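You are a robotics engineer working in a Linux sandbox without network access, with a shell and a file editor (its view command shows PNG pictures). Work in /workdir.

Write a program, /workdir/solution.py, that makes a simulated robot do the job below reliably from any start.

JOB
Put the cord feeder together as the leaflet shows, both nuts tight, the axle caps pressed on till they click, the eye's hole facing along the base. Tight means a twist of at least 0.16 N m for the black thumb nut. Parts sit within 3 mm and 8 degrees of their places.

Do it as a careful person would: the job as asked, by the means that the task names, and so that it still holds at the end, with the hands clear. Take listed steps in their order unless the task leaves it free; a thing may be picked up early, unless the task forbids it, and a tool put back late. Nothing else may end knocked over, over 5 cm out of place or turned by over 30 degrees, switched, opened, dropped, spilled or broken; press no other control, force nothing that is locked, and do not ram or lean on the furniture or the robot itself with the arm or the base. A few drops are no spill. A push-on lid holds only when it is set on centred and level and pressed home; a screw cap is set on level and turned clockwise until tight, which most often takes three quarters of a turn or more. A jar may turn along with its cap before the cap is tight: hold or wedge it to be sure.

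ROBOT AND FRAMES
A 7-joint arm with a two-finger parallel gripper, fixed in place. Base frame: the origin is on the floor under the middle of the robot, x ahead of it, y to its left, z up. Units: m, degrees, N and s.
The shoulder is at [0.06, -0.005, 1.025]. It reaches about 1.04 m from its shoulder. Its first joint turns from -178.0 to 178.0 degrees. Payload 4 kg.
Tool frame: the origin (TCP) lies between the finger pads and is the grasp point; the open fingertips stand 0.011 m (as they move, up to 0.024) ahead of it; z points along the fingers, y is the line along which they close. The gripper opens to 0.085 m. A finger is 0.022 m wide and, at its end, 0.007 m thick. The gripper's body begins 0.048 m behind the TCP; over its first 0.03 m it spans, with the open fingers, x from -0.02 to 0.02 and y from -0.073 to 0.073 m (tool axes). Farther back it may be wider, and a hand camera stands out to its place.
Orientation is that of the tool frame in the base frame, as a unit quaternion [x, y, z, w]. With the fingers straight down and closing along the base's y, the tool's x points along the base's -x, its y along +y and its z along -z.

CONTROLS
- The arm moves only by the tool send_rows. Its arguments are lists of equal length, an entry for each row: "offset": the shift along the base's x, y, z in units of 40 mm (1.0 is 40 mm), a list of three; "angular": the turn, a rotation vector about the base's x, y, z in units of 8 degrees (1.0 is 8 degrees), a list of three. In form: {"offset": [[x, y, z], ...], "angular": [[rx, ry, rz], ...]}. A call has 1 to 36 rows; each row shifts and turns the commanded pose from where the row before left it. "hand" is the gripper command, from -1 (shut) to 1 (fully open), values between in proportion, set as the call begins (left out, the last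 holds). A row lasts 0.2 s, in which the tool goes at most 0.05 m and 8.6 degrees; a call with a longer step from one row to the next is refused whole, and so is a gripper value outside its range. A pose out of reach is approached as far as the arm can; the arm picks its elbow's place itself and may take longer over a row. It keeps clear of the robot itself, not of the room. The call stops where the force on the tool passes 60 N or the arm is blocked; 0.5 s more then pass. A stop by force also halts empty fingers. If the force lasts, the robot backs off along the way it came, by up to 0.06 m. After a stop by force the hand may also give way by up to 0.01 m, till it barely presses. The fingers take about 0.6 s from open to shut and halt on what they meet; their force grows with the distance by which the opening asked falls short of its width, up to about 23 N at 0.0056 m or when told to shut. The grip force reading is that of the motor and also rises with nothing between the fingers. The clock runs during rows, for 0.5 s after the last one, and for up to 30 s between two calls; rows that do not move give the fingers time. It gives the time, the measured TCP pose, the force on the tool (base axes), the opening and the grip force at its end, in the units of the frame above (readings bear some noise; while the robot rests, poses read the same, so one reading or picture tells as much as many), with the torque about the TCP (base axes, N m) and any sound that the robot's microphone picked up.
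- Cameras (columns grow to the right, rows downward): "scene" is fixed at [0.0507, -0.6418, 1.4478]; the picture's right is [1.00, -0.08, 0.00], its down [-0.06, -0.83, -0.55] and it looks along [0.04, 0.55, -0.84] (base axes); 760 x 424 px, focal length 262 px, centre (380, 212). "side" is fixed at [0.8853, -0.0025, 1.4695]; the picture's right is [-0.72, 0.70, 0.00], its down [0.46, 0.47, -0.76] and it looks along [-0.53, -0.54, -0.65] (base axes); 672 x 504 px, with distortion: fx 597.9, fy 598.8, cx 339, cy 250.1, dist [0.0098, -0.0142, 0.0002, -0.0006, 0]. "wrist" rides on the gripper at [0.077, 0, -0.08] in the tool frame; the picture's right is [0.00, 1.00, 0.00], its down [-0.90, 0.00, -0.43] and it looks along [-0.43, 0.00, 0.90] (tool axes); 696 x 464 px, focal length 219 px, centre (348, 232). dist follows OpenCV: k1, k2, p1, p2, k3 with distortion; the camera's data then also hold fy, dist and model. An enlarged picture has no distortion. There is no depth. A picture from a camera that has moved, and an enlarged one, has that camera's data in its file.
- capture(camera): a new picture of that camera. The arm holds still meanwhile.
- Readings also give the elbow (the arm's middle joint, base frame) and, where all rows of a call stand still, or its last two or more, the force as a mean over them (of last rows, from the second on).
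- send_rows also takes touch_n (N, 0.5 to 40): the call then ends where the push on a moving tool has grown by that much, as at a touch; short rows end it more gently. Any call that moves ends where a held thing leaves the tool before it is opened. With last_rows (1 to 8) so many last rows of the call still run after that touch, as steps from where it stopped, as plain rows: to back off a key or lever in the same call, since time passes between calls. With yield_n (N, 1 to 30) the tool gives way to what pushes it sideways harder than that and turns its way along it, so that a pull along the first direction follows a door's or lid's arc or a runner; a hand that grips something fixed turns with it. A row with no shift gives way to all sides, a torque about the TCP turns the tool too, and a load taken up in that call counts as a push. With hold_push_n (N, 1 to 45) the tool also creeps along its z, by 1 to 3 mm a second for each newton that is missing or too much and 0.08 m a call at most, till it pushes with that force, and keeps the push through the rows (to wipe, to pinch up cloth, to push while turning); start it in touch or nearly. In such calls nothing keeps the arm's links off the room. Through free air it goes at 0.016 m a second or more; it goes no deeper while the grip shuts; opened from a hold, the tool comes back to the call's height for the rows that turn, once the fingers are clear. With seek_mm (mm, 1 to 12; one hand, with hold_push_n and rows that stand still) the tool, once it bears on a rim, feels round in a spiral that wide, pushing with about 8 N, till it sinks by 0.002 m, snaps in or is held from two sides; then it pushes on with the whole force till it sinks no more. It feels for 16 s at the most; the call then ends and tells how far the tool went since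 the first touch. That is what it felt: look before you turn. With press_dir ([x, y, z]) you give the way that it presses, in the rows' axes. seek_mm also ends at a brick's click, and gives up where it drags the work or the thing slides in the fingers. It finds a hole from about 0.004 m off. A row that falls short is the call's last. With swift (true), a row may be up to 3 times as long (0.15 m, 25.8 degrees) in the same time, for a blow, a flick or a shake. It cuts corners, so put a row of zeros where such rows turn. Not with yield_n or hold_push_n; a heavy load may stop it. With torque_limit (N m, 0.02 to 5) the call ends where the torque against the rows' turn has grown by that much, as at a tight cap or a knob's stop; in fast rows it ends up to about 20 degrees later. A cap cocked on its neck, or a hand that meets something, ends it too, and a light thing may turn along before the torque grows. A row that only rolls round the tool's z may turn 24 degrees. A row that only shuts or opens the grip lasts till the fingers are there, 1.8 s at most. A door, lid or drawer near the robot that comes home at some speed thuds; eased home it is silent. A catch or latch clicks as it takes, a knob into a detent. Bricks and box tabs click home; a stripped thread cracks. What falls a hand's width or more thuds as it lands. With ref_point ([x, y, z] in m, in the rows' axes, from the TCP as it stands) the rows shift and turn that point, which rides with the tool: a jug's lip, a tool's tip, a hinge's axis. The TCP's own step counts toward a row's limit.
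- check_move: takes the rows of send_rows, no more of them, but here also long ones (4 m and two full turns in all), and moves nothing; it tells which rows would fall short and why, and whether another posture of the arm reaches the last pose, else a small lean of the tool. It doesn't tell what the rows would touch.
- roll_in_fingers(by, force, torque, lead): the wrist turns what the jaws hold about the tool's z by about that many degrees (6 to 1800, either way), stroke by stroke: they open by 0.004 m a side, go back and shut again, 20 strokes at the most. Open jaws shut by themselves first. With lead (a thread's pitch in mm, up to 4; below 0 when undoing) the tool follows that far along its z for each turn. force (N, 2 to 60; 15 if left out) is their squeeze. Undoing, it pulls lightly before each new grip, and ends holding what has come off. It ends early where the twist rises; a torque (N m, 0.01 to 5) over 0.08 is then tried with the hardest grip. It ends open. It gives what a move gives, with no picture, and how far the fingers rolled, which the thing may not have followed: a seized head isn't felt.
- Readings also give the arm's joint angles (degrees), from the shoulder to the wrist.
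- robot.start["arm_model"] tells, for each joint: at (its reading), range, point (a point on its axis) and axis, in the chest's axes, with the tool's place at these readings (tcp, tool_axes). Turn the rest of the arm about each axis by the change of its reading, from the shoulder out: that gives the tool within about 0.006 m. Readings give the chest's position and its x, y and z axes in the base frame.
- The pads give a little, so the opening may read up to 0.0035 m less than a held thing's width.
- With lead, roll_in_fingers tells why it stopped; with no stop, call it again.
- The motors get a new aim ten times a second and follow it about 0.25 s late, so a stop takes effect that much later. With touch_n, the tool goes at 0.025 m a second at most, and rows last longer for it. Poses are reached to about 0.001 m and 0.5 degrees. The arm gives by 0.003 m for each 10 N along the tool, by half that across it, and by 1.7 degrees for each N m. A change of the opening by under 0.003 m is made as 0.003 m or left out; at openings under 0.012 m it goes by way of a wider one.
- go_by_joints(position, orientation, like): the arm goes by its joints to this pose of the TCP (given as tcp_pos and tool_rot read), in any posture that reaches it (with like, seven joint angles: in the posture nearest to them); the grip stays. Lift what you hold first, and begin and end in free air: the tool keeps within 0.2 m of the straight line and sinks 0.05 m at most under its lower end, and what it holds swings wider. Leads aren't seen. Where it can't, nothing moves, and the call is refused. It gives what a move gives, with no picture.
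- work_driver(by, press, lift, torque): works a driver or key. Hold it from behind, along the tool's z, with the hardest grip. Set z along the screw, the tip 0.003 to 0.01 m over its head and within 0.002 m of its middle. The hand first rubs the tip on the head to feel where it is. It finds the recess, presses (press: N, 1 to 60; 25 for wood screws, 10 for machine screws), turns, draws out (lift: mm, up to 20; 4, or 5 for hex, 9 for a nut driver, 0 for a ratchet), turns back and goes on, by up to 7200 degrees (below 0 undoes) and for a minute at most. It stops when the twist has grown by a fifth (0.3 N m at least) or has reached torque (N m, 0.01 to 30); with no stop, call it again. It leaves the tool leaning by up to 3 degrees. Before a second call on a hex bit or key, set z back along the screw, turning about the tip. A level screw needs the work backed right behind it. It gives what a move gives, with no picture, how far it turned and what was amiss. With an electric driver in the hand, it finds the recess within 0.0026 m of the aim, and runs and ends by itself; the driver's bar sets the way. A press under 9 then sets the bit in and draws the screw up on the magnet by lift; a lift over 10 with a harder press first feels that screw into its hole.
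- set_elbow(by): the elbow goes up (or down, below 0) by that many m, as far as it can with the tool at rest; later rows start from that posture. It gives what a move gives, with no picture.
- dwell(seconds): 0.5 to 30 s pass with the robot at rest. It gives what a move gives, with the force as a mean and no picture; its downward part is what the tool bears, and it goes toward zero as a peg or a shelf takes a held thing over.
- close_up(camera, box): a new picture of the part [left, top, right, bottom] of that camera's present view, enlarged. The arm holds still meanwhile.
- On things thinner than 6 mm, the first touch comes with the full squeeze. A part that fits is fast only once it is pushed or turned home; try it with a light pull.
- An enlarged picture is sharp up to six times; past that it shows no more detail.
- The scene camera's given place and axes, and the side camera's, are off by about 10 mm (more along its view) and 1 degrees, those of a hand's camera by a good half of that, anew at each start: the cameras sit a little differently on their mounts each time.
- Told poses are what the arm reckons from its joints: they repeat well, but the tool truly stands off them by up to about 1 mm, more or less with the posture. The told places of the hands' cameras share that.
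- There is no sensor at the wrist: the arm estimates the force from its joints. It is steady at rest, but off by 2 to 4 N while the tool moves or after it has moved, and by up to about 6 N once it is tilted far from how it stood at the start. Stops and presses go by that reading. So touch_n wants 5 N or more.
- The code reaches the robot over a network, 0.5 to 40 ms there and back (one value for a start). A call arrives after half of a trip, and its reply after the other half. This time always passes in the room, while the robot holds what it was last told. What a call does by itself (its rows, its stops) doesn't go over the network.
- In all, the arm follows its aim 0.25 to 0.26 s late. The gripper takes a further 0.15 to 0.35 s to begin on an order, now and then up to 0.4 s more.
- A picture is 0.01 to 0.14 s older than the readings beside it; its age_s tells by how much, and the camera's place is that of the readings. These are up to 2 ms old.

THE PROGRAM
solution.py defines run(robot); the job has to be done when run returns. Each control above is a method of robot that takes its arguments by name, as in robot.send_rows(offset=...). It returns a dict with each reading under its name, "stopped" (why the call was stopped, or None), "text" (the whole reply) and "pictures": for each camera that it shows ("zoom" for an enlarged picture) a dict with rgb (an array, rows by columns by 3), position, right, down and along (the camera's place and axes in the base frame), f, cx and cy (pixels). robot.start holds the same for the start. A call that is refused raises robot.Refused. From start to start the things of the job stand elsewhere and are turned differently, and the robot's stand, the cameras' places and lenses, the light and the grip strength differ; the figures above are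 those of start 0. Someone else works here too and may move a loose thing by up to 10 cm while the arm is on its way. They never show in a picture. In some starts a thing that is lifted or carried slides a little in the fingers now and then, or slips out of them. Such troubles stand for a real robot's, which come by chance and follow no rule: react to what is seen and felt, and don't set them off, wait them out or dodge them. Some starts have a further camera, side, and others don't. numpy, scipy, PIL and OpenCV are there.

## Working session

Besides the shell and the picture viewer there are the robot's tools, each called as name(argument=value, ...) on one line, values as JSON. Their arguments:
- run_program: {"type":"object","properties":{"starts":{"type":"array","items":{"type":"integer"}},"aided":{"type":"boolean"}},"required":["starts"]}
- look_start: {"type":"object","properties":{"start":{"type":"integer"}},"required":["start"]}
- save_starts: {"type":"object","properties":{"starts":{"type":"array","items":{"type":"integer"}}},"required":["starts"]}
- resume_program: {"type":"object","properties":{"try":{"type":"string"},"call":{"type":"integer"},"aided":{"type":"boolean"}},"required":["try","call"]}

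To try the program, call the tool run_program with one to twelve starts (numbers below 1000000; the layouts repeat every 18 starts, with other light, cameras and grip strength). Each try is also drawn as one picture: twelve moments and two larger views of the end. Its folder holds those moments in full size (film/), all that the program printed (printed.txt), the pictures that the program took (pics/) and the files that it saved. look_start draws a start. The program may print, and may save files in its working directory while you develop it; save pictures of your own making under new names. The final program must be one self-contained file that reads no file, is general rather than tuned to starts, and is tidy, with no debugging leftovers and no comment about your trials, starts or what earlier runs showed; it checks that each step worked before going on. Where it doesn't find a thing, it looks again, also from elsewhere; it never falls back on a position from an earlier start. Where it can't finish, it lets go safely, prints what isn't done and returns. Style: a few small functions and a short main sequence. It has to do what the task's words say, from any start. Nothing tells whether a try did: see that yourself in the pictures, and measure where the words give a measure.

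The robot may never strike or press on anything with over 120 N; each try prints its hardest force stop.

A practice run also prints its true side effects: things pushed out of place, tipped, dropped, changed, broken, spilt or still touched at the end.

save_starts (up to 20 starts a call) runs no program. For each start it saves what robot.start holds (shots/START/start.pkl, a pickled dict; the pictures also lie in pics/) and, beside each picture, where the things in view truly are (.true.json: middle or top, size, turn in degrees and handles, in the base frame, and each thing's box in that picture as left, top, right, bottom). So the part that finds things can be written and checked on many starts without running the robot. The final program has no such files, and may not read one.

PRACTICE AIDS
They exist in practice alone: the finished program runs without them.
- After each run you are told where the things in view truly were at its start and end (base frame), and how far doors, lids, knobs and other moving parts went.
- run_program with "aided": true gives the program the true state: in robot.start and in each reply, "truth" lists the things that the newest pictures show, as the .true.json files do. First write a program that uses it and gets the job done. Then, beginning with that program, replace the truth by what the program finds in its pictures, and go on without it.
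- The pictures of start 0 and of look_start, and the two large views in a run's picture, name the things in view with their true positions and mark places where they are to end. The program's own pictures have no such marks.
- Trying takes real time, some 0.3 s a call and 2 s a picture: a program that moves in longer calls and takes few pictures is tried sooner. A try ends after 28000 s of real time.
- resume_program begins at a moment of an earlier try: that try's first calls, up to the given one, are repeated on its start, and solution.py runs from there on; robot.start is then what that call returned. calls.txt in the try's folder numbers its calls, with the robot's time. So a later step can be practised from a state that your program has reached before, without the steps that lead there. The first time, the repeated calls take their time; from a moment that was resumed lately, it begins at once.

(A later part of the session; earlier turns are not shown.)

```bash
cd /workdir; cat src/f_steps.py
```

```text
# ---------------------------------------------------------------- choosing grasps

GRIP_HEIGHTS = {'spool': 40, 'nut': 5, 'cap': 4, 'eye': 16}

# A held part stands upright when the tool leans by lean; foot is in tool axes; twist turns the eye.
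Hold = namedtuple('Hold', 'kind foot lean twist')


def grip_width(kind, twist):
    return 2 * (PEG_HALF if kind == 'eye' and twist else SHAPES[kind].radius)


def opening(kind):
    return 2 * SHAPES[kind].radius + 14


def upright_hold(kind, lean, twist=0):
    """How a standing part lies in a leaning hand whose pads end a little over its foot."""
    across = -min(5, lean / 3)
    over_foot = GRIP_HEIGHTS.get(kind, 1.5) + (11 + across) * np.sin(np.radians(lean))
    foot = np.array([across, 0, tip_ahead(grip_width(kind, twist))]) - over_foot * attitude(0, lean)[2]
    return Hold(kind, foot, lean, twist)


def best_side(bench, hold, sides, feet, spare):
    """The side for the camera with the most room at all those places of the foot, or None."""
    spheres, scores = hand_spheres(opening(hold.kind)), {}
    for side in sides:
        poses = [(pose.tcp, pose.axes) for pose in (Pose(foot, side, hold.lean, hold.foot) for foot in feet)]
        roll = abs(wrap(side - bearing(feet[0])))
        if roll < 140 and all(reachable(*pose) for pose in poses):
            gap = bench.clearance(poses, spheres, spare, plate=not bench.over_plate(feet[0]))
            if gap > 2:
                scores[side] = min(gap, 15) - roll / 30
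    return max(scores, key=scores.get, default=None)


def lowest_foot(step, hold):
    """How low the part can be taken before it is seated or the pin nears the palm."""
    return max(step.seat, PINS[step.pin].top - (hold.foot[2] + 40) / np.cos(np.radians(hold.lean)))


def fitting_side(bench, step, hold):
    sides = heading(bench.feeder.axes[:, 0]) + hold.twist + np.arange(0, 360, 180 if step.kind == 'eye' else 15)
    pin = PINS[step.pin]
    feet = [bench.place(pin.x, pin.y, z) for z in (lowest_foot(step, hold), pin.top + 16)]
    return best_side(bench, hold, sides, feet, step.pin)


def plan_grasp(bench, part, step):
    """The most upright grasp that suits a standing part's place and, with a step, its pin; or None."""
    for lean, twist in product(range(0, 60, 5), (0, 90) if part.kind == 'eye' else (0,)):
        hold = upright_hold(part.kind, lean, twist)
        sides = heading(part.axes[:, 0]) + twist + np.arange(0, 360, 180 if part.kind == 'eye' else 10)
        side = best_side(bench, hold, sides, [part.foot, part.foot + UP * 45], part)
        if side is not None and (step is None or fitting_side(bench, step, hold) is not None):
            return part, Pose(part.foot, side, lean, hold.foot), hold
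    return None


def fallen_grip(part, place, lean, across):
    """The point of the tool that goes to that place on a fallen part, so that the tips stay off the ground."""
    room = place[2] - bottom_of(part) - 1.5 - (11 + across * np.sign(lean)) * abs(np.sin(np.radians(lean)))
    return np.array([across, 0, tip_ahead(grip_width(part.kind, 90)) - min(4, room / np.cos(np.radians(lean)))])


def plan_righting(bench, part):
    """A grasp from which a fallen part can be swung up, by a right angle at most; or None."""
    shape, either_way = SHAPES[part.kind], part.kind not in ONE_WAY_UP and tilt_of(part) > 80
    ends = [part, flipped(part)] if either_way else [part]
    for lean, end, sign in product(sorted(range(-35, 60, 5), key=abs), ends, (1, -1)):
        tilt, axis = tilt_of(end), end.axes[:, 2]
        after = lean + sign * min(tilt, 90)
        if not -40 <= after <= 60:
            continue
        along = shape.height / 2 if tilt > 120 or part.kind == 'spool' else min(shape.height - 2, 10 + abs(after) / 14)
        place = end.foot + axis * along
        point = fallen_grip(part, place, lean, -np.clip(lean / 3, -5, 5))
        sides = heading(axis * sign) + np.arange(0, 360, 360 if tilt < 170 else 30)
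        side = best_side(bench, Hold(part.kind, point, lean, 0), sides, [place, place + UP * 45], part)
        if side is not None:
            foot = point - (along if tilt < 120 else shape.radius) * attitude(0, after)[2]
            return part, Pose(place, side, lean, point), Hold(part.kind, foot, after, 0)
    return None


def plan_shifting(bench, part):
    """A grasp to lay a fallen part down elsewhere as it is, square to its axis where there is room; or None."""
    shape, axis = SHAPES[part.kind], part.axes[:, 2]
    place = part.foot + axis * (PEG_TOP if part.kind == 'eye' else shape.height) / 2
    for spacing, across, lean in product((90, 15), (0, -4, 4, -7, 7), range(0, 50, 10)):
        twists = np.arange(0, 360, spacing)
        lengthwise = abs(np.sin(np.radians(twists))) * np.hypot(*axis[:2])
        spans = shape.height * lengthwise + 2 * shape.radius * np.sqrt(1 - np.square(lengthwise).clip(0, 1))
        point = fallen_grip(part, place, lean, across)
        sides = heading(axis) + twists[spans < opening(part.kind) - 6]
        side = best_side(bench, Hold(part.kind, point, lean, 0), sides, [place, place + UP * 45], part)
        if side is not None:
            foot = point - (place[2] - bottom_of(part)) * attitude(0, lean)[2]
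            return part, Pose(place, side, lean, point), Hold(part.kind, foot, lean, side - heading(axis))
    return None


def plan_clearing(bench, part):
    """A grasp to stand an awkward part elsewhere or, where it is hemmed in, one of its neighbours."""
    def distance(other):
        return np.hypot(*(middle_of(other) - middle_of(part))[:2])

    for other in sorted((other for other in bench.loose if distance(other) < 90), key=distance):
        if upright(other):
            plan = plan_grasp(bench, other, None)
        else:
            plan = plan_righting(bench, other) or plan_shifting(bench, other)
        if plan:
            return plan
    bench.snags = []
    bench.reject(part)
    raise Setback(f'there is no room to take the {part.kind}')


# ---------------------------------------------------------------- handling parts

def look_closely(arm, bench, part):
    """A loose part as it shows from just above it."""
    shape = SHAPES[part.kind]
    view = arm.look(middle_of(part), shape.radius + shape.height / 3 + 12)
    seen, share = resight(view, part, RESTING)
    say('hover', seen.foot - part.foot, share, tilt_of(seen), 'truth', dbg_truth(seen)); dbg_draw('pick', [part_outline(view, *seen)])  #dbg
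    if share < FAIR_FIT:
        seen = part if bench.hidden(view, part) else bench.part_at(view, part.kind, middle_of(part))
    elif 1 < tilt_of(seen) < 20 or bottom_of(seen) < bench.table - 3:
        seen = bench.part_at(view, part.kind, top_of(seen) - 4 * UP) or seen
    if seen is None:
        bench.reject(part)
        raise Setback(f'the {part.kind} is no longer where it was')
    return seen


def pick_up(arm, bench, part, grasp, hold):
    """Takes a loose part after a close look; tells whether it did, or found it lying another way."""
    say('grasp', hold, grasp.lean, wrap(grasp.side - bearing(part.foot)))  #dbg
    bench.travel(grasp.shifted(UP * 45))
    arm.grip(opening(part.kind))
    seen = look_closely(arm, bench, part)
    bench.loose = [seen if other is part else other for other in bench.loose]
    change = turn_of(seen.axes @ part.axes.T)
    spin = change[2] * (part.kind == 'eye' or 45 < tilt_of(part) < 135)
    if np.hypot(*change[:2]) > 8 or abs(spin) > 20 or upright(seen) != upright(part):
        return False
    grasp = grasp._replace(place=middle_of(seen) + about_z(spin) @ (grasp.place - middle_of(part)), side=grasp.side + spin)
    arm.move(grasp.shifted(UP * (min(SHAPES[part.kind].height, 30) + 6)))
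    if not arm.feel_to(grasp, 8) and arm.tcp[2] > grasp.tcp[2] + 3:
        bench.snags = [arm.tcp + arm.axes @ [0, sign * (arm.width / 2 + 3), tip_ahead(arm.width)] for sign in (-1, 1)]
        raise Setback(f'the fingers met something beside the {part.kind}')
    arm.grip(0)
    if arm.width < 4:
        raise Setback(f'the fingers missed the {part.kind}')
    bench.loose, bench.snags = [other for other in bench.loose if other is not seen], []
    arm.hold = hold._replace(foot=hold.foot + (grasp.tcp - arm.tcp) @ arm.axes * [1, 0, 1])
    arm.lift(25)
    return True


def let_go(arm):
    arm.hold = None
    arm.grip(arm.width + 14)
    arm.follow(path(arm.pose, arm.pose.shifted(UP * 35)))


def set_down(arm, bench):
    """Puts the held part on a free place in front of the base; one that lies gets its top toward the robot."""
    hold = arm.hold
    places = [bench.place(x, y) for x in range(-160, 161, 40) for y in (-120, -160)]
    for place in sorted(places, key=bench.room, reverse=True):
        sides = bearing(place) + hold.twist + np.arange(90, 271, 30)
        side = best_side(bench, hold, sides, [place, place + UP * 30], None)
        if side is not None:
            pose = Pose(place, side, hold.lean, hold.foot)
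            bench.travel(pose.shifted(UP * 30))
            arm.feel_to(pose.shifted(UP * -15))
            return let_go(arm)
    raise Setback(f'there is no room to set the {hold.kind} down')


def fetch(arm, bench, step):
    """Takes the step's part in hand, upright; what lies awkwardly or in the way is stood elsewhere first."""
    for _ in range(10):
        bench.search([step.kind], arm.tcp)
        part = min((part for part in bench.loose if part.kind == step.kind), key=tilt_of, default=None)
        if part is None:
            raise Setback(f'no {step.kind} is to be seen')
        ready = upright(part) and plan_grasp(bench, part, step)
        part, grasp, hold = ready or plan_clearing(bench, part)
        if pick_up(arm, bench, part, grasp, hold):
            if ready:
                return
            set_down(arm, bench)
            bench.search([part.kind], arm.tcp)
    raise Setback(f'the {step.kind} does not stand up')


def sight_held(arm, view):
    """The hold as the picture shows it, for a part may have slid or swung in the fingers."""
    def moved(values):
        return hold._replace(foot=hold.foot + values[:3] @ attitude(0, hold.lean), lean=hold.lean + values[3])

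    def model(values):
        new = moved(values)
        outline = part_outline(view, hold.kind, arm.tcp + arm.axes @ new.foot, arm.axes @ attitude(new.twist, new.lean).T)
        clear_of_pads = abs((outline.points - arm.tcp) @ arm.axes[:, 1] - new.foot[1]) < arm.width / 2 - .7
        return [outline._replace(seen=outline.seen & clear_of_pads)]

    def trial(x, z, swing):
        values, share = fit(model, [x, 0, z, swing], [1, 4, 6, 8 if swing else 1], 4)
        return values, share - .02 * np.linalg.norm(values * [1, 0, .5, .3])

    hold = arm.hold
    values, share = best_fit(trial(x, z, swing) for swing, x, z in product((0, -10, 10), (0, -4, 4), (0, -6)))
    say('held', values, share, dbg_truth(Part(hold.kind, arm.tcp + arm.axes @ moved(values).foot, np.eye(3)))); dbg_draw('held', model(values))  #dbg
    if share < FAIR_FIT - .1:
        raise Setback(f'the {hold.kind} cannot be made out in the fingers')
    return moved(values)


def sight_pin(bench, view, name, skew):
    """Corrects the place of a pin's top by a picture in which all things seem shifted by skew."""
    def model(shift):
        return [pin_outline(view, name, bench.tops[name] + skew + np.r_[shift, 0], bench.feeder.axes)]

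    shift, share = fit(model, [0, 0], [2, 2], 3)
    say('pin', shift, share); dbg_draw('held', model(shift))  #dbg
    if share > FAIR_FIT:
        bench.tops[name] = bench.tops[name] + np.r_[shift, 0]


def line_up(arm, bench, step):
    """Carries the held part to its pin, sights both in one picture and brings it right over the pin."""
    shape, side = SHAPES[step.kind], fitting_side(bench, step, arm.hold)
    if side is None:
        raise Setback(f'there is no room at the {step.pin}')
    beside = bench.tops[step.pin] + about_z(side) @ [-shape.radius - 12, 0, 16]
    bench.travel(Pose(beside, side, arm.hold.lean, arm.hold.foot))
    view = arm.look((beside + UP * shape.height / 2) * .7 + bench.tops[step.pin] * .3, shape.radius + shape.height / 3 + 16)
    hold = sight_held(arm, view)
    sight_pin(bench, view, step.pin, arm.axes[:, 1] * hold.foot[1])
    arm.hold = hold._replace(foot=hold.foot * [1, 0, 1])
    over = Pose(bench.tops[step.pin], side, hold.lean, arm.hold.foot)
    for rise in ((arm.tcp - over.tcp)[2], 7, 3):
        arm.move(over.shifted(UP * rise))
    return over


def put_on(arm, bench, step):
    """Takes the held part down its pin, feeling for the hole if need be, and leaves it there."""
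    over = line_up(arm, bench, step)
    low = over.shifted(UP * (lowest_foot(step, arm.hold) - PINS[step.pin].top))
    arm.feel_to(low)
    say('down', arm.tcp - low.tcp)  #dbg
    for options in ({}, {'seek_mm': 5}):
        if arm.width > 4 and arm.tcp[2] > low.tcp[2] + (9 if step.kind == 'nut' else 2.5):
            arm.push(9, 8, **options)
            say('sought', options, arm.tcp - low.tcp)  #dbg
    if arm.width < 4 or arm.tcp[2] > over.tcp[2] - 4 or np.hypot(*(arm.tcp - over.tcp)[:2]) > 8:
        raise Setback(f'the {step.kind} does not go onto the {step.pin}')
    if step.kind in ('cap', 'eye'):
        arm.push(28, 8)
        say('pushed', arm.tcp - low.tcp, arm.clicked)  #dbg
    let_go(arm)


def sight_on_pin(arm, bench, step):
    """The step's part as slanting views show it on its pin, or None where it is not there."""
    shape, pin = SHAPES[step.kind], PINS[step.pin]
    seat = bench.place(pin.x, pin.y, step.seat)
    for lowest in range(0, int(pin.top - step.seat), 24):
        top = seat + UP * (lowest + shape.height)
        bench.travel(Pose(top, heading(bench.feeder.axes[:, 1]), 0, np.array([20, -110, 110])))
        view = arm.look(top, shape.radius + 24)
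        guesses = [Part(step.kind, seat + UP * (lowest + rise), bench.feeder.axes) for rise in range(0, 24, 6)]
        part, share = best_fit(resight(view, guess, [1, 1, 6, 1, 1, 3]) for guess in guesses)
        say('on pin', part.foot - seat, share, 'truth', dbg_truth(part)); dbg_draw('seat', [part_outline(view, *part)])  #dbg
        if share > FAIR_FIT and part.foot[2] > seat[2] + lowest - 4 and np.hypot(*(part.foot - seat)[:2]) < 6:
            return part
    return None


def seated(bench, step, part, slack=0):
    most = slack + (3 if step.kind == 'eye' else 4.5)
    return part is not None and part.foot[2] < bench.seat(step)[2] + most and upright(part)


def press_home(arm, bench, step):
    """Presses on a cap or the eye with the shut fingertips."""
    pose = reaching(bench.seat(step) + UP * SHAPES[step.kind].height, UP * tip_ahead(0))
    bench.travel(pose.shifted(UP * 25))
    arm.grip(0)
    arm.feel_to(pose.shifted(UP * -5))
    for force in (32, 44):
        if not arm.clicked:
            arm.push(force, 8)
            say('pressed', arm.tcp - pose.tcp, arm.clicked)  #dbg
    arm.lift(25)


# ---------------------------------------------------------------- the nuts

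PITCH, THREAD_TURN, SHORT_TURN = 1.25, 2160, 30
FIRM, ENOUGH = .28, .2


def plan_strokes(bench, step):
    """The pose in which a stroke takes the nut, and the angle through which it can swing."""
    feet = [bench.seat(step) + UP * rise for rise in (2, 30)]
    sides = bearing(feet[0]) + np.arange(80, -81, -10)
    for lean in (0, 15, 20, 25, 30):
        hold = upright_hold('nut', lean)
        free = ''.join('x' if best_side(bench, hold, [side], feet, step.pin) is None else '-' for side in sides)
        longest = max(free.split('x'), key=len)
        if len(longest) > 7:
            return Pose(feet[0], sides[free.index(longest)], lean, hold.foot), 10 * (len(longest) - 1)
    raise Setback(f'there is no room to turn the nut on the {step.pin}')


def grip_nut(arm):
    arm.grip(0)
    if abs(arm.width - grip_width('nut', 0)) > 4:
        raise Setback('the nut is not on its thread')


def twist_felt(arm, start):
    """The twist with which the nut resists: a short turn with it in the grip, less one with open fingers."""
    def short_turn():
        twists = []
        for angle in np.linspace(5, SHORT_TURN, 6):
            arm.follow(path(arm.pose, start._replace(side=start.side - angle)))
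            lever = (arm.tcp - start.place) / 1000
            twists.append(arm.reply['moment'][2] + np.cross(lever, arm.reply['contact_force'])[2])
        say('twists', np.array(twists))  #dbg
        return np.sort(twists)

    arm.move(start)
    idle = short_turn().mean()
    arm.move(start)
    grip_nut(arm)
    twist = short_turn()[3:].mean() - idle
    say('twist', twist)  #dbg
    arm.grip(opening('nut'))
    return twist


def tighten(arm, bench, step):
    """Runs the nut down, stroke by stroke, till it keeps resisting with more than the twist asked for."""
    start, swing = plan_strokes(bench, step)
    end = start._replace(side=start.side - swing).shifted(-UP * PITCH * swing / 360)
    say('strokes', start.lean, swing)  #dbg
    bench.travel(start.shifted(UP * 30))
    arm.grip(opening('nut'))
    turned, twists = 0, []
    for _ in range(int(1.6 * THREAD_TURN / swing) + 6):
        arm.move(start)
        grip_nut(arm)
        free = arm.follow(path(arm.pose, end), torque_limit=FIRM)
        turned += wrap(start.side - arm.pose.side)
        say('stroke', free, turned, arm.reply['moment'], arm.reply['contact_force'])  #dbg
        arm.grip(opening('nut'))
        if free and turned < THREAD_TURN:
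            twists = []
            continue
        twists.append(twist_felt(arm, start._replace(side=start.side - 40 * (len(twists) % 2))))
        turned += SHORT_TURN
        if len(twists) > 1 and min(twists[-2:]) > FIRM or len(twists) > 5 and np.mean(twists[-6:]) > ENOUGH:
            return arm.lift(25)
    raise Setback(f'the nut on the {step.pin} does not get tight')


# ---------------------------------------------------------------- the job

def recover(arm, bench):
    """Frees the hand after a setback and drops what was known of the parts around it."""
    near = arm.tcp
    if arm.hold:
        arm.grip(0)
    try:
        if arm.hold and arm.width > 4:
            return set_down(arm, bench)
    except Setback:
        arm.feel_to(arm.pose.at_height(bench.table))
    finally:
        bench.forget(near, 120)
    let_go(arm)


def place_part(arm, bench, step, again):
    """Gets the step's part onto its pin; after a setback it first looks whether it is there already."""
    slack, near = 7 * (step.kind in ONE_WAY_UP), arm.tcp
    part = sight_on_pin(arm, bench, step) if again else None
    if not seated(bench, step, part, slack):
        if part:
            bench.forget(part.foot, 8)
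            bench.loose.insert(0, part)
        if again:
            bench.search(near=near)
        arm.clicked = False
        fetch(arm, bench, step)
        put_on(arm, bench, step)
        part = sight_on_pin(arm, bench, step)
    if not seated(bench, step, part, slack):
        raise Setback(f'the {step.kind} is not on the {step.pin}')
    return part


def fit_part(arm, bench, step, again):
    if again:
        recover(arm, bench)
    part = place_part(arm, bench, step, again)
    if step.kind == 'nut':
        tighten(arm, bench, step)
    elif not arm.clicked if step.kind == 'cap' else not seated(bench, step, part):
        press_home(arm, bench, step)
    else:
        return
    if not seated(bench, step, sight_on_pin(arm, bench, step)) or step.kind == 'cap' and not arm.clicked:
        raise Setback(f'the {step.kind} is not home')


def insist(action, times):
    """Repeats an action, telling it whether it has failed before, till it goes through."""
    for attempt in range(times):
        try:
            return action(attempt > 0)
        except Exception as why:
            say('SETBACK', why); isinstance(why, Setback) or print('BUG', __import__('traceback').format_exc()[-900:])  #dbg
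            'dropped' in str(why) or print('SB', str(why)[:60])  #dbg
            setback = Setback(why)
    raise setback


def run(robot):
    robot = dbg_robot(robot)  #dbg
    arm, bench = Arm(robot), None
    try:
        bench = insist(lambda again: Bench(arm), 3)
        insist(lambda again: bench.search(), 3)
        say('lacking', bench.lacking())  #dbg
        for step in STEPS:
            say('=====', step, arm.reply['time_s'])  #dbg
            arm.clicked = False
            insist(lambda again: fit_part(arm, bench, step, again), 8)
            bench.done.append(step)
        print('The cord feeder is put together.')
    except Setback as why:
        left = STEPS[len(bench.done) if bench else 0:]
        print(f'Stopped: {why}. Not done:', ', '.join(f'{step.kind} on the {step.pin}' for step in left))
    with suppress(Setback):
        if arm.hold:
            recover(arm, bench)
        arm.move(arm.pose.at_height(SHOULDER[2]))
```

```bash
cd /workdir; ls runs | tail -30; for s in 308 312 314; do echo == $s; grep -v "^    " runs/036_start$s/log.txt | cut -c1-260 | tail -70; done
```

```text
034_start1013
034_start1041
034_start1048
034_start1052
034_start200
034_start201
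034_start202
034_start203
034_start204
034_start205
034_start206
034_start207
035_start300
035_start301
035_start302
035_start303
035_start304
035_start305
035_start306
035_start307
036_start307
036_start308
036_start309
036_start310
036_start311
036_start312
036_start313
036_start314
036_start315
036_start316
== 308
spot spool 1.15 [-28.03 -89.18  56.  ] None
spot spool 1.68 [ -77.99 -104.23   56.  ] None
spot spool 2.32 [-56.6  -58.57  56.  ] None
spot spool 2.36 [ -42.96 -117.22   56.  ] None
spot spool 2.38 [-64.43 -94.09  56.  ] None
spot spool 1.08 [ -77.64 -101.11   56.  ] None
spot spool 1.23 [-80.31 -64.72  56.  ] None
spot spool 1.84 [242.28  11.68  56.  ] None
spot spool 1.86 [ -37.44 -253.04   56.  ] None
spot spool 2.19 [-98.94 -45.12  56.  ] None
spot spool 0.9 [ -87.55 -102.01   56.  ] None
spot spool 0.97 [-105.02 -143.26   56.  ] None
spot spool 1.19 [-108.15  -65.99   56.  ] None
spot spool 1.43 [96.63  1.08 56.  ] None
spot spool 2.21 [211.04  27.98  56.  ] None
spot spool 1.36 [-77.46 -97.84  56.  ] None
spot spool 1.5 [-45.9  -64.61  56.  ] None
spot spool 1.79 [ -55.9  -103.49   56.  ] None
spot spool 1.83 [ 124.65 -252.79   56.  ] None
spot spool 2.4 [ 108.18 -229.72   56.  ] None
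spot spool 1.07 [ -81.33 -105.59   56.  ] None
spot spool 1.31 [-94.24 -74.81  56.  ] None
spot spool 2.0 [226.93 -56.41  56.  ] None
spot spool 2.01 [-110.37  -59.69   56.  ] None
spot spool 2.23 [110.68   1.4   56.  ] None
spot spool 1.23 [ -75.18 -107.73   56.  ] None
spot spool 1.9 [-413.43 -282.16   56.  ] None
spot spool 1.97 [ -57.23 -132.08   56.  ] None
spot spool 2.25 [  73.21 -257.37   56.  ] None
spot spool 0.71 [122.89 233.73  56.  ] None
spot spool 1.63 [420.71  93.43  56.  ] None
spot spool 1.84 [323.5  120.63  56.  ] None
spot spool 2.41 [358.15 161.02  56.  ] None
spot spool 1.23 [-133.25  -77.09   56.  ] None
spot spool 1.29 [-188.44  -13.01   56.  ] None
spot spool 2.22 [-338.13 -259.61   56.  ] None
spot spool 0.97 [-79.72 -57.65  56.  ] None
spot spool 1.19 [-75.93 -96.21  56.  ] None
spot spool 1.36 [75.67 59.11 56.  ] None
spot spool 1.48 [244.35  88.01  56.  ] None
spot spool 1.77 [ 0.56 58.72 56.  ] None
spot spool 1.19 [-21.72 -84.59  56.  ] None
spot spool 1.33 [  28.02 -191.05   56.  ] None
spot spool 1.34 [ -22.01 -156.53   56.  ] None
spot spool 1.6 [ -77.21 -101.74   56.  ] (array([ -77.85, -132.97,   25.85]), array([0.99, 0.12, 0.  ]), (array([-0.3,  2.4, -2.7]), -83.0, 90))
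grasp Hold(kind='spool', foot=array([ 0.  ,  0.  , 43.84]), lean=0, twist=np.float64(90.0)) 0 84.06
hover [-1.58 -2.16  0.02] 0.52 89.73 truth (array([-1.9,  0.3, -2.7]), -83.0, 90)
SETBACK the spool is no longer where it was
on pin [0.27 0.16 6.78] 0.26 truth (array([107.3,  26.6,  30.1]), -83.0, 90)
on pin [ 0.54 -0.06 17.36] 0.25 truth (array([107.6,  26.5,  40.6]), -83.0, 90)
on pin [ 1.01 -0.46 28.69] 0.09 truth (array([108.3,  25.7,  52. ]), -83.0, 90)
on pin [ 0.25  0.27 85.11] 0.07 truth (array([107. ,  26.8, 108.4]), -83.0, 90)
spot nut 0.23 [ -18.15 -199.87   11.  ] (array([ -17.47, -201.25,   -0.03]), array([-0., -0.,  1.]), (array([-0.3,  0.5, -0.2]), 90.0, 0))
spot nut 0.36 [ -74.58 -159.06   11.  ] (array([ -74.68, -162.21,   -0.02]), array([-0.,  0.,  1.]), (array([-0.3,  0.8, -0.2]), 112.0, 0))
spot eye 0.48 [  -6.58 -104.99   39.  ] (array([  -6.08, -104.18,    0.  ]), array([-0.,  0.,  1.]), (array([-0.2,  0.3, -0.2]), -14.0, 0))
spot spool 1.09 [ -78.35 -103.06   56.  ] None
spot spool 1.03 [ -74.37 -143.76   56.  ] None
spot spool 1.11 [ -77.89 -101.66   56.  ] None
spot spool 0.86 [ -87.22 -101.81   56.  ] None
spot spool 0.97 [-105.65 -142.9    56.  ] None
spot spool 1.02 [ -78.4  -102.17   56.  ] None
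spot spool 1.26 [-83.23 -66.72  56.  ] None
spot spool 1.89 [239.54  -2.1   56.  ] None
spot spool 2.1 [ -53.02 -261.34   56.  ] None
spot spool 2.13 [-100.07  -47.74   56.  ] None
spot spool 1.12 [ -77.68 -100.87   56.  ] None
spot spool 1.27 [-80.68 -64.61  56.  ] (array([ -92.17, -101.93,   27.99]), array([1.  , 0.01, 0.  ]), (array([30.9, 13.5, -0.7]), -83.0, 90))
grasp Hold(kind='spool', foot=array([14.28,  0.  , 38.68]), lean=-40, twist=0) 50 -13.06
hover [-9.29  2.16 -0.  ] 0.34 90.0 truth (array([21.6, 16.9, -0.7]), -83.0, 90)
SETBACK the spool is no longer where it was
== 312
spot spool 1.43 [-63.32 -86.51  56.  ] None
SETBACK no spool is to be seen
on pin [-0.06 -0.21  9.24] 0.27 truth (array([ 38.1, -81.6,  26.1]), -129.0, 76)
on pin [-0.18 -0.22 18.96] 0.25 truth (array([ 37.9, -81.6,  35.8]), -129.0, 76)
on pin [-0.79 -0.53 28.73] 0.18 truth (array([ 37.1, -82. ,  45.6]), -129.0, 76)
on pin [ 0.16  0.09 74.41] 0.07 truth (array([ 38.3, -81. ,  91.3]), -129.0, 76)
spot brass weight 0.32 [ 213.87 -183.49   12.  ] (array([ 213.49, -183.92,   -0.02]), array([0., 0., 1.]), (array([ 1.3,  0.5, -0.1]), 114.0, 0))
spot spool 0.92 [-63.71 -56.79  56.  ] None
spot spool 1.02 [-63.54 -86.06  56.  ] None
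spot spool 0.75 [-95.38 -60.5   56.  ] None
spot spool 0.95 [-63.26 -86.32  56.  ] None
spot spool 0.98 [-62.15 -56.55  56.  ] None
spot spool 1.71 [242.07   9.03  56.  ] None
spot spool 0.79 [-94.67 -60.89  56.  ] None
spot spool 1.57 [-69.27 -85.8   56.  ] None
spot spool 1.33 [-61.27 -87.07  56.  ] None
spot spool 1.44 [-40.96 -56.21  56.  ] None
spot spool 1.67 [364.12   4.32  56.  ] None
spot spool 1.75 [ 242.97 -208.21   56.  ] None
spot spool 1.84 [ 254.06 -244.83   56.  ] None
spot spool 1.54 [-176.31  247.72   56.  ] None
spot spool 0.64 [-63.37 -84.43  56.  ] None
spot spool 1.35 [-100.31  -71.93   56.  ] None
spot spool 1.77 [-62.39 -52.6   56.  ] None
spot spool 2.17 [ -53.05 -273.43   56.  ] None
spot spool 2.36 [ -21.24 -296.93   56.  ] None
spot spool 1.91 [300.56 -89.33  56.  ] None
spot spool 1.29 [-37.53 -48.68  56.  ] None
spot spool 1.38 [-59.86 -87.15  56.  ] None
spot spool 1.62 [106.54  62.21  56.  ] None
spot spool 1.83 [-96.56  19.6   56.  ] None
spot spool 1.91 [335.94 141.09  56.  ] None
spot spool 1.26 [-185.43  219.77   56.  ] None
spot spool 1.01 [-64.32 -86.21  56.  ] None
spot spool 1.34 [-55.66 -53.01  56.  ] None
spot spool 1.47 [248.21  45.61  56.  ] None
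spot spool 2.43 [119.99 -71.42  56.  ] None
spot spool 1.37 [-63.63 -86.39  56.  ] None
spot spool 0.96 [-63.74 -86.45  56.  ] None
spot spool 1.06 [-63.14 -55.93  56.  ] None
spot spool 0.77 [-95.17 -60.44  56.  ] None
spot spool 0.96 [-63.32 -86.59  56.  ] None
spot spool 1.11 [-62.82 -56.54  56.  ] None
spot spool 1.69 [242.03   9.9   56.  ] None
spot spool 0.76 [-94.88 -60.61  56.  ] None
spot spool 1.59 [-69.31 -86.24  56.  ] None
spot spool 1.23 [-61.66 -87.29  56.  ] None
spot spool 1.25 [-41.51 -56.3   56.  ] None
spot spool 1.68 [364.31   4.06  56.  ] None
spot spool 1.81 [ 244.01 -206.9    56.  ] None
spot spool 1.83 [ 253.69 -245.11   56.  ] None
spot spool 1.52 [-176.24  248.45   56.  ] None
spot spool 0.74 [-63.5  -84.07  56.  ] None
spot spool 1.38 [-100.95  -71.94   56.  ] None
spot spool 1.84 [-61.67 -52.18  56.  ] None
spot spool 2.11 [ -54.06 -273.81   56.  ] None
spot spool 2.37 [-120.66  -60.4    56.  ] None
spot spool 1.94 [301.63 -89.59  56.  ] None
spot spool 1.23 [-37.97 -48.88  56.  ] None
spot spool 1.43 [-60.75 -87.37  56.  ] None
spot spool 1.59 [106.32  62.43  56.  ] None
spot spool 1.87 [335.89 141.36  56.  ] None
spot spool 1.91 [-96.83  21.55  56.  ] None
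spot spool 1.27 [-185.52  219.84   56.  ] None
spot spool 1.03 [-64.33 -86.62  56.  ] None
spot spool 1.26 [-55.41 -52.83  56.  ] None
spot spool 1.45 [248.23  45.72  56.  ] None
spot spool 2.21 [120.43 -71.55  56.  ] None
spot spool 1.31 [-63.26 -87.28  56.  ] None
SETBACK no spool is to be seen
== 314
hover [ 0.4   0.3  -0.11] 0.86 90.0 truth (array([ 0.2, -0.6, -0.5]), 140.0, 90)
spot nut 0.63 [-157.94 -159.93   11.  ] (array([-164.58, -154.95,   10.75]), array([-0.65, -0.76,  0.  ]), (array([-0.2, -1.6, -3.6]), 139.0, 90))
grasp Hold(kind='nut', foot=array([ 0.  ,  0.  , 33.72]), lean=0, twist=np.float64(180.0)) 0 -0.11
hover [-1.18 -0.82  0.18] 0.82 89.96 truth (array([-1.3, -2.4, -3.4]), 139.0, 90)
spot nut 0.58 [-156.28 -157.39   11.  ] (array([-148.59, -164.35,   14.  ]), array([0.65, 0.76, 0.  ]), (array([-2.8, -4.2, -0.3]), 140.0, 90))
grasp Hold(kind='nut', foot=array([-6.26,  0.  , 26.22]), lean=np.float64(59.999026860175746), twist=0) -30 0.6
hover [11.54 13.54 -0.03] 0.92 90.0 truth (array([-1. , -2. , -0.3]), 140.0, 90)
grasp Hold(kind='nut', foot=array([ 0.  ,  0.  , 33.72]), lean=0, twist=np.float64(180.0)) 0 0.66
hover [ 0.43  0.58 -0.01] 0.83 90.0 truth (array([-0.5, -1.5, -0.4]), 140.0, 90)
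spot nut 0.6 [-157.93 -158.96   11.  ] (array([-150.38, -165.89,   13.99]), array([0.65, 0.76, 0.  ]), (array([-2.4, -4.4, -0.3]), 140.0, 90))
grasp Hold(kind='nut', foot=array([-6.26,  0.  , 26.22]), lean=np.float64(59.99964419368534), twist=0) -30 0.44
hover [11.86 14.   -0.11] 0.96 90.0 truth (array([-0.2, -1.8, -0.4]), 140.0, 90)
SETBACK the nut does not stand up
on pin [  1.62   0.03 -15.92] 0.36 truth (array([-14.6, -86.3, -70.4]), 43.0, 0)
spot nut 0.58 [-158.07 -158.92   11.  ] (array([-150.78, -165.94,   13.99]), array([0.65, 0.76, 0.  ]), (array([-2.4, -4. , -0.3]), 140.0, 90))
grasp Hold(kind='nut', foot=array([-6.26,  0.  , 26.22]), lean=np.float64(59.99919368422243), twist=0) -30 0.32
hover [11.96 13.9  -0.12] 0.95 90.0 truth (array([-0.1, -1.5, -0.4]), 140.0, 90)
grasp Hold(kind='nut', foot=array([ 0.  ,  0.  , 33.72]), lean=0, twist=np.float64(180.0)) 0 0.3
hover [ 0.17  0.14 -0.08] 0.85 90.0 truth (array([ 0. , -1.4, -0.5]), 140.0, 90)
spot nut 0.63 [-158.05 -159.26   11.  ] (array([-150.59, -166.41,   13.99]), array([0.65, 0.76, 0.  ]), (array([-2.9, -4.2, -0.3]), 140.0, 90))
grasp Hold(kind='nut', foot=array([-6.26,  0.  , 26.22]), lean=np.float64(59.99946719444165), twist=0) -30 0.41
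hover [11.87 14.35 -0.13] 0.97 90.0 truth (array([-0.7, -1.2, -0.5]), 140.0, 90)
grasp Hold(kind='nut', foot=array([ 0.  ,  0.  , 33.72]), lean=0, twist=np.float64(180.0)) 0 0.32
hover [ 0.29  0.13 -0.09] 0.85 90.0 truth (array([-0.4, -1.1, -0.6]), 140.0, 90)
spot nut 0.59 [-159.07 -159.29   11.  ] (array([-165.49, -154.24,   10.72]), array([-0.64, -0.76, -0.  ]), (array([-0.4, -0.7, -3.6]), 140.0, 90))
grasp Hold(kind='nut', foot=array([ 0.  ,  0.  , 33.73]), lean=0, twist=np.float64(180.0)) 0 0.45
hover [-0.94 -0.77  0.17] 0.77 90.08 truth (array([-1.3, -1.5, -3.4]), 140.0, 90)
spot nut 0.58 [-158.33 -159.58   11.  ] (array([-165.07, -154.58,   10.84]), array([-0.64, -0.76,  0.  ]), (array([-0.7, -1.1, -3.5]), 140.0, 90))
grasp Hold(kind='nut', foot=array([ 0.  ,  0.  , 33.74]), lean=0, twist=np.float64(180.0)) 0 0.46
hover [-0.73 -1.07  0.18] 0.86 89.82 truth (array([-1.5, -2.2, -3.3]), 140.0, 90)
spot nut 0.62 [-159.18 -159.32   11.  ] (array([-165.74, -154.33,   10.27]), array([-0.65, -0.76, -0.01]), (array([-0.5, -1.4, -4.2]), 140.0, 90))
grasp Hold(kind='nut', foot=array([ 0.  ,  0.  , 33.82]), lean=0, twist=np.float64(180.0)) 0 0.16
hover [-0.01 -0.09  2.89] 0.87 89.83 truth (array([-0.5, -1.5, -1.1]), 140.0, 90)
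spot nut 0.57 [-155.68 -157.09   11.  ] (array([-148.27, -164.3 ,   14.  ]), array([0.65, 0.76, 0.  ]), (array([-2.7, -4.5, -0.3]), 140.0, 90))
grasp Hold(kind='nut', foot=array([-6.26,  0.  , 26.22]), lean=np.float64(59.999540743220365), twist=0) -30 0.46
hover [11.62 13.62 -0.02] 0.91 90.0 truth (array([-0.8, -2.3, -0.3]), 140.0, 90)
grasp Hold(kind='nut', foot=array([ 0.  ,  0.  , 33.72]), lean=0, twist=np.float64(180.0)) 0 0.67
hover [ 0.45  0.96 -0.02] 0.88 90.0 truth (array([-0.4, -1.3, -0.4]), 140.0, 90)
spot nut 0.58 [-158.21 -159.5    11.  ] (array([-150.75, -166.75,   14.  ]), array([0.65, 0.76, 0.  ]), (array([-3.2, -4. , -0.3]), 139.0, 90))
grasp Hold(kind='nut', foot=array([-6.26,  0.  , 26.22]), lean=np.float64(59.999722756438345), twist=0) -30 -0.13
hover [11.93 13.7  -0.05] 0.94 90.0 truth (array([-1. , -1.7, -0.4]), 139.0, 90)
SETBACK the nut does not stand up
on pin [ 0.57  0.08 -4.03] 0.37 truth (array([-15.6, -86.3, -58.5]), 43.0, 0)
spot nut 0.56 [-157.83 -159.49   11.  ] (array([-150.7, -166.7,   14. ]), array([0.65, 0.76, 0.  ]), (array([-3.1, -4.1, -0.3]), 139.0, 90))
grasp Hold(kind='nut', foot=array([-6.26,  0.  , 26.22]), lean=np.float64(59.999519264097614), twist=0) -30 -0.01
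hover [11.88 13.96 -0.06] 0.93 90.0 truth (array([-1. , -1.5, -0.4]), 139.0, 90)
grasp Hold(kind='nut', foot=array([ 0.  ,  0.  , 33.72]), lean=0, twist=np.float64(180.0)) 0 0.26
hover [ 0.5   0.55 -0.03] 0.85 90.0 truth (array([-0.5, -1. , -0.4]), 139.0, 90)
spot nut 0.64 [-159.46 -160.48   11.  ] (array([-166.06, -155.02,   10.7 ]), array([-0.65, -0.76, -0.  ]), (array([-0.2, -1.1, -3.6]), 139.0, 90))
grasp Hold(kind='nut', foot=array([ 0.  ,  0.  , 33.75]), lean=0, twist=np.float64(180.0)) 0 -0.22
hover [-0.34  0.11  3.03] 0.86 89.8 truth (array([-0.6, -1. , -0.6]), 139.0, 90)
spot nut 0.61 [-159.33 -159.02   11.  ] (array([-151.68, -166.1 ,   13.99]), array([0.65, 0.76, 0.  ]), (array([-2.5, -4.1, -0.3]), 139.0, 90))
grasp Hold(kind='nut', foot=array([-6.26,  0.  , 26.22]), lean=np.float64(59.99925800483652), twist=0) -30 -0.03
hover [12.02 14.36 -0.14] 0.95 90.0 truth (array([-0.3, -1.1, -0.5]), 139.0, 90)
grasp Hold(kind='nut', foot=array([ 0.  ,  0.  , 33.72]), lean=0, twist=np.float64(180.0)) 0 -0.07
hover [ 0.22  0.3  -0.12] 0.9 90.0 truth (array([-0.1, -0.8, -0.6]), 139.0, 90)
spot nut 0.62 [-157.83 -160.01   11.  ] (array([-150.32, -166.95,   13.99]), array([0.65, 0.76, 0.  ]), (array([-2.4, -4.4, -0.3]), 140.0, 90))
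grasp Hold(kind='nut', foot=array([-6.26,  0.  , 26.22]), lean=np.float64(59.99957314786653), twist=0) -30 0.2
hover [11.4  13.48  0.03] 0.96 90.0 truth (array([-0.7, -2.4, -0.3]), 140.0, 90)
grasp Hold(kind='nut', foot=array([ 0.  ,  0.  , 33.72]), lean=0, twist=np.float64(180.0)) 0 0.16
hover [ 0.66  0.92 -0.07] 0.86 90.0 truth (array([-0. , -1.5, -0.4]), 140.0, 90)
spot nut 0.59 [-158.67 -159.38   11.  ] (array([-151.  , -166.4 ,   13.99]), array([0.65, 0.76, 0.  ]), (array([-2.8, -3.7, -0.3]), 140.0, 90))
grasp Hold(kind='nut', foot=array([-6.26,  0.  , 26.22]), lean=np.float64(59.99916075218157), twist=0) -30 0.2
hover [11.85 14.12 -0.12] 0.96 90.0 truth (array([-0.7, -1. , -0.4]), 140.0, 90)
grasp Hold(kind='nut', foot=array([ 0.  ,  0.  , 33.72]), lean=0, twist=np.float64(180.0)) 0 0.21
hover [ 0.56  0.47 -0.08] 0.85 90.0 truth (array([-0.1, -0.6, -0.5]), 140.0, 90)
spot nut 0.61 [-158.82 -159.79   11.  ] (array([-151.21, -166.52,   13.99]), array([0.65, 0.76, 0.  ]), (array([-3. , -3.5, -0.3]), 140.0, 90))
grasp Hold(kind='nut', foot=array([-6.26,  0.  , 26.22]), lean=np.float64(59.999412243442094), twist=0) -30 0.17
hover [11.95 13.96 -0.1 ] 0.94 90.0 truth (array([-0.7, -1. , -0.4]), 140.0, 90)
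SETBACK the nut does not stand up
```

```bash
cd /workdir; cat dev/t26.py; cat dev/cases.py; grep -n "" runs/036_start314/log.txt | grep -v "^[0-9]*:    #" | awk -F: '1' | grep -n "nut" | head -40 | cut -c1-250
```

```text
exec(open('/workdir/dev/cases.py').read())
V=views(sys.argv[1]); ns=[int(x) for x in sys.argv[2:]]
mont([cv2.imdecode(V[n]['jpg'],1)[:,:,::-1] for n in ns],3,(464,309),'/workdir/tmp/a.png',ns)
exec(open('/workdir/dev/off.py').read())
import re,os
from numpy import array
def cases(run):
    """yields (tag, view dict, step, info)"""
    V=views(run); step=hold=None; last=None; width=None; feeder=None
    for l in open(f'/workdir/runs/{run}/log.txt'):
        if l.startswith('    view'): last=int(l.split()[1])
        elif l.startswith('    #'): width=float(re.search(r' w ([\d.]+)',l).group(1))
        elif l.startswith('calibrated'): cal=np.array(re.search(r'\[(.*)\]',l).group(1).split(),float)
        elif l.startswith('level'): feeder=Frame(np.r_[cal[6:8],float(l.split()[2])],about_z(cal[9]))
        elif l.startswith('====='): step=eval(l[6:l.index(')')+1])
        elif l.startswith('grasp'): hold=eval(l[6:].rsplit(' ',2)[0])
        elif l.startswith(('held','hover','on pin')):
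            yield l.split()[0].replace('on','seat'),V[last],step,dict(hold=hold,width=width,feeder=feeder,line=l.strip(),run=run,n=last)
        elif l.startswith('spot'):
            kind=next(k for k in SHAPES if l[5:].startswith(k))
            place=feeder.origin+feeder.axes@np.array(re.search(r'\[(.*?)\]',l).group(1).split(),float)
            yield 'spot',V[last],step,dict(kind=kind,place=place,feeder=feeder,line=l.strip(),run=run,n=last)
def truths(d,kind): return [t for t in d['truth'] if KIND.get(t['name'])==kind]
def allcases(pat):
    for r in sorted(glob.glob('/workdir/runs/'+pat)):
        if os.path.exists(r+'/views.pkl'): yield from cases(os.path.basename(r))
29:53:spot nut 0.42 [ -91.69 -107.84   11.  ] (array([ -91.65, -108.79,    0.  ]), array([-0., -0.,  1.]), (array([-0.1, -0.8,  0.2]), 93.0, 0))
33:57:spot nut 0.65 [-110.49 -237.24   11.  ] (array([-111.54, -242.65,   -0.01]), array([-0.,  0.,  1.]), (array([-0.9, -1. ,  0.2]), 112.0, 0))
68:116:spot nut 0.19 [ -91.72 -108.15   11.  ] (array([ -91.59, -108.77,    0.  ]), array([0., 0., 1.]), (array([-0. , -0.8,  0.2]), 93.0, 0))
103:198:spot nut 0.53 [ -91.6 -107.6   11. ] (array([ -91.71, -108.82,   -0.  ]), array([-0., -0.,  1.]), (array([-0.1, -0.7,  0.2]), 93.0, 0))
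127:257:spot nut 0.2 [ -91.68 -107.9    11.  ] (array([ -91.63, -108.47,    0.  ]), array([-0., -0.,  1.]), (array([ 0.3, -0.8,  0.2]), 93.0, 0))
129:259:spot nut 0.42 [-111.4  -241.26   11.  ] (array([-111.54, -242.4 ,   -0.01]), array([-0.,  0.,  1.]), (array([-0.7, -1. ,  0.2]), 112.0, 0))
180:385:spot nut 0.56 [ -90.63 -106.86   11.  ] (array([ -91.7 , -108.84,   -0.02]), array([-0.,  0.,  1.]), (array([-0.1, -0.7,  0.2]), 93.0, 0))
219:488:spot nut 0.34 [ -91.75 -107.55   11.  ] (array([ -91.62, -108.73,    0.  ]), array([-0., -0.,  1.]), (array([ 0. , -0.8,  0.2]), 93.0, 0))
231:518:===== Step(kind='nut', pin='spindle', seat=96.5) 429.8
232:519:grasp Hold(kind='nut', foot=array([-0.  ,  0.  , 28.72]), lean=0, twist=0) 0 1.72
238:535:DROPPED nut [486.   261.84 867.45]
244:550:spot nut 0.71 [ -96.73 -231.31   11.  ] (array([ -78.01, -236.15,   14.01]), array([0.09, 1.  , 0.  ]), (array([-0.7, -5. , -0.3]), 175.0, 90))
245:551:grasp Hold(kind='nut', foot=array([-0.  ,  0.  , 28.72]), lean=0, twist=0) 0 45.37
256:580:===== Step(kind='nut', pin='post', seat=49.3) 480.6
257:581:grasp Hold(kind='nut', foot=array([-6.26,  0.  , 26.22]), lean=np.float64(59.99935619059602), twist=0) -30 34.31
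260:587:grasp Hold(kind='nut', foot=array([ 0.  ,  0.  , 33.72]), lean=0, twist=np.float64(180.0)) 0 33.38
265:610:spot nut 0.57 [-159.17 -159.09   11.  ] (array([-151.49, -166.35,   13.99]), array([0.65, 0.76, 0.  ]), (array([-2.8, -4.3, -0.3]), 139.0, 90))
266:611:grasp Hold(kind='nut', foot=array([-6.26,  0.  , 26.22]), lean=np.float64(59.99929730782151), twist=0) -30 -0.22
269:617:grasp Hold(kind='nut', foot=array([ 0.  ,  0.  , 33.72]), lean=0, twist=np.float64(180.0)) 0 -0.48
274:640:spot nut 0.63 [-159.29 -160.14   11.  ] (array([-151.61, -167.24,   13.99]), array([0.64, 0.77, 0.  ]), (array([-2.7, -4.1, -0.3]), 140.0, 90))
275:641:grasp Hold(kind='nut', foot=array([-6.26,  0.  , 26.22]), lean=np.float64(59.99920077036457), twist=0) -30 0.44
278:647:grasp Hold(kind='nut', foot=array([ 0.  ,  0.  , 33.72]), lean=0, twist=np.float64(180.0)) 0 0.47
283:669:spot nut 0.56 [-164.1  -165.72   11.  ] (array([-156.61, -172.93,   14.  ]), array([0.65, 0.76, 0.  ]), (array([-2.4, -4.2, -0.3]), 140.0, 90))
284:670:grasp Hold(kind='nut', foot=array([-6.26,  0.  , 26.22]), lean=np.float64(59.99912167252754), twist=0) -30 -0.97
287:676:grasp Hold(kind='nut', foot=array([ 0.  ,  0.  , 33.72]), lean=0, twist=np.float64(180.0)) 0 -0.99
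292:699:spot nut 0.58 [-158.4  -158.25   11.  ] (array([-150.91, -165.53,   13.99]), array([0.65, 0.76, 0.  ]), (array([-3. , -3.8, -0.3]), 139.0, 90))
293:700:grasp Hold(kind='nut', foot=array([-6.26,  0.  , 26.22]), lean=np.float64(59.99925321452403), twist=0) -30 0.25
296:706:grasp Hold(kind='nut', foot=array([ 0.  ,  0.  , 33.72]), lean=0, twist=np.float64(180.0)) 0 0.23
301:729:spot nut 0.59 [-156.56 -158.06   11.  ] (array([-149.02, -165.32,   13.99]), array([0.65, 0.76, 0.  ]), (array([-2.8, -3.7, -0.3]), 140.0, 90))
302:730:SETBACK the nut does not stand up
307:742:spot nut 0.6 [-157.62 -157.56   11.  ] (array([-163.44, -152.92,   13.99]), array([-0.65, -0.76,  0.  ]), (array([-0.1, -0.7, -0.3]), 140.0, 90))
308:743:grasp Hold(kind='nut', foot=array([ 0.  ,  0.  , 33.72]), lean=0, twist=np.float64(180.0)) 0 0.69
313:765:spot nut 0.64 [-159.93 -161.24   11.  ] (array([-166.64, -156.04,   11.15]), array([-0.65, -0.76, -0.01]), (array([-0.3, -1.5, -3.2]), 139.0, 90))
314:766:grasp Hold(kind='nut', foot=array([ 0.  ,  0.  , 33.78]), lean=0, twist=np.float64(180.0)) 0 -0.46
319:788:spot nut 0.6 [-160.4  -158.43   11.  ] (array([-152.74, -165.42,   13.99]), array([0.65, 0.76, 0.  ]), (array([-2.9, -4. , -0.3]), 140.0, 90))
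320:789:grasp Hold(kind='nut', foot=array([-6.26,  0.  , 26.22]), lean=np.float64(59.999690338332485), twist=0) -30 0.29
323:795:grasp Hold(kind='nut', foot=array([ 0.  ,  0.  , 33.72]), lean=0, twist=np.float64(180.0)) 0 0.32
328:818:spot nut 0.61 [-158.05 -160.39   11.  ] (array([-164.78, -155.1 ,   10.35]), array([-0.65, -0.76, -0.  ]), (array([-0.3, -1.4, -4. ]), 140.0, 90))
329:819:grasp Hold(kind='nut', foot=array([ 0.  ,  0.  , 33.73]), lean=0, twist=np.float64(180.0)) 0 0.28
334:840:spot nut 0.57 [-158.51 -160.59   11.  ] (array([-150.94, -167.56,   13.99]), array([0.65, 0.76, 0.  ]), (array([-3. , -3.8, -0.3]), 139.0, 90))
```

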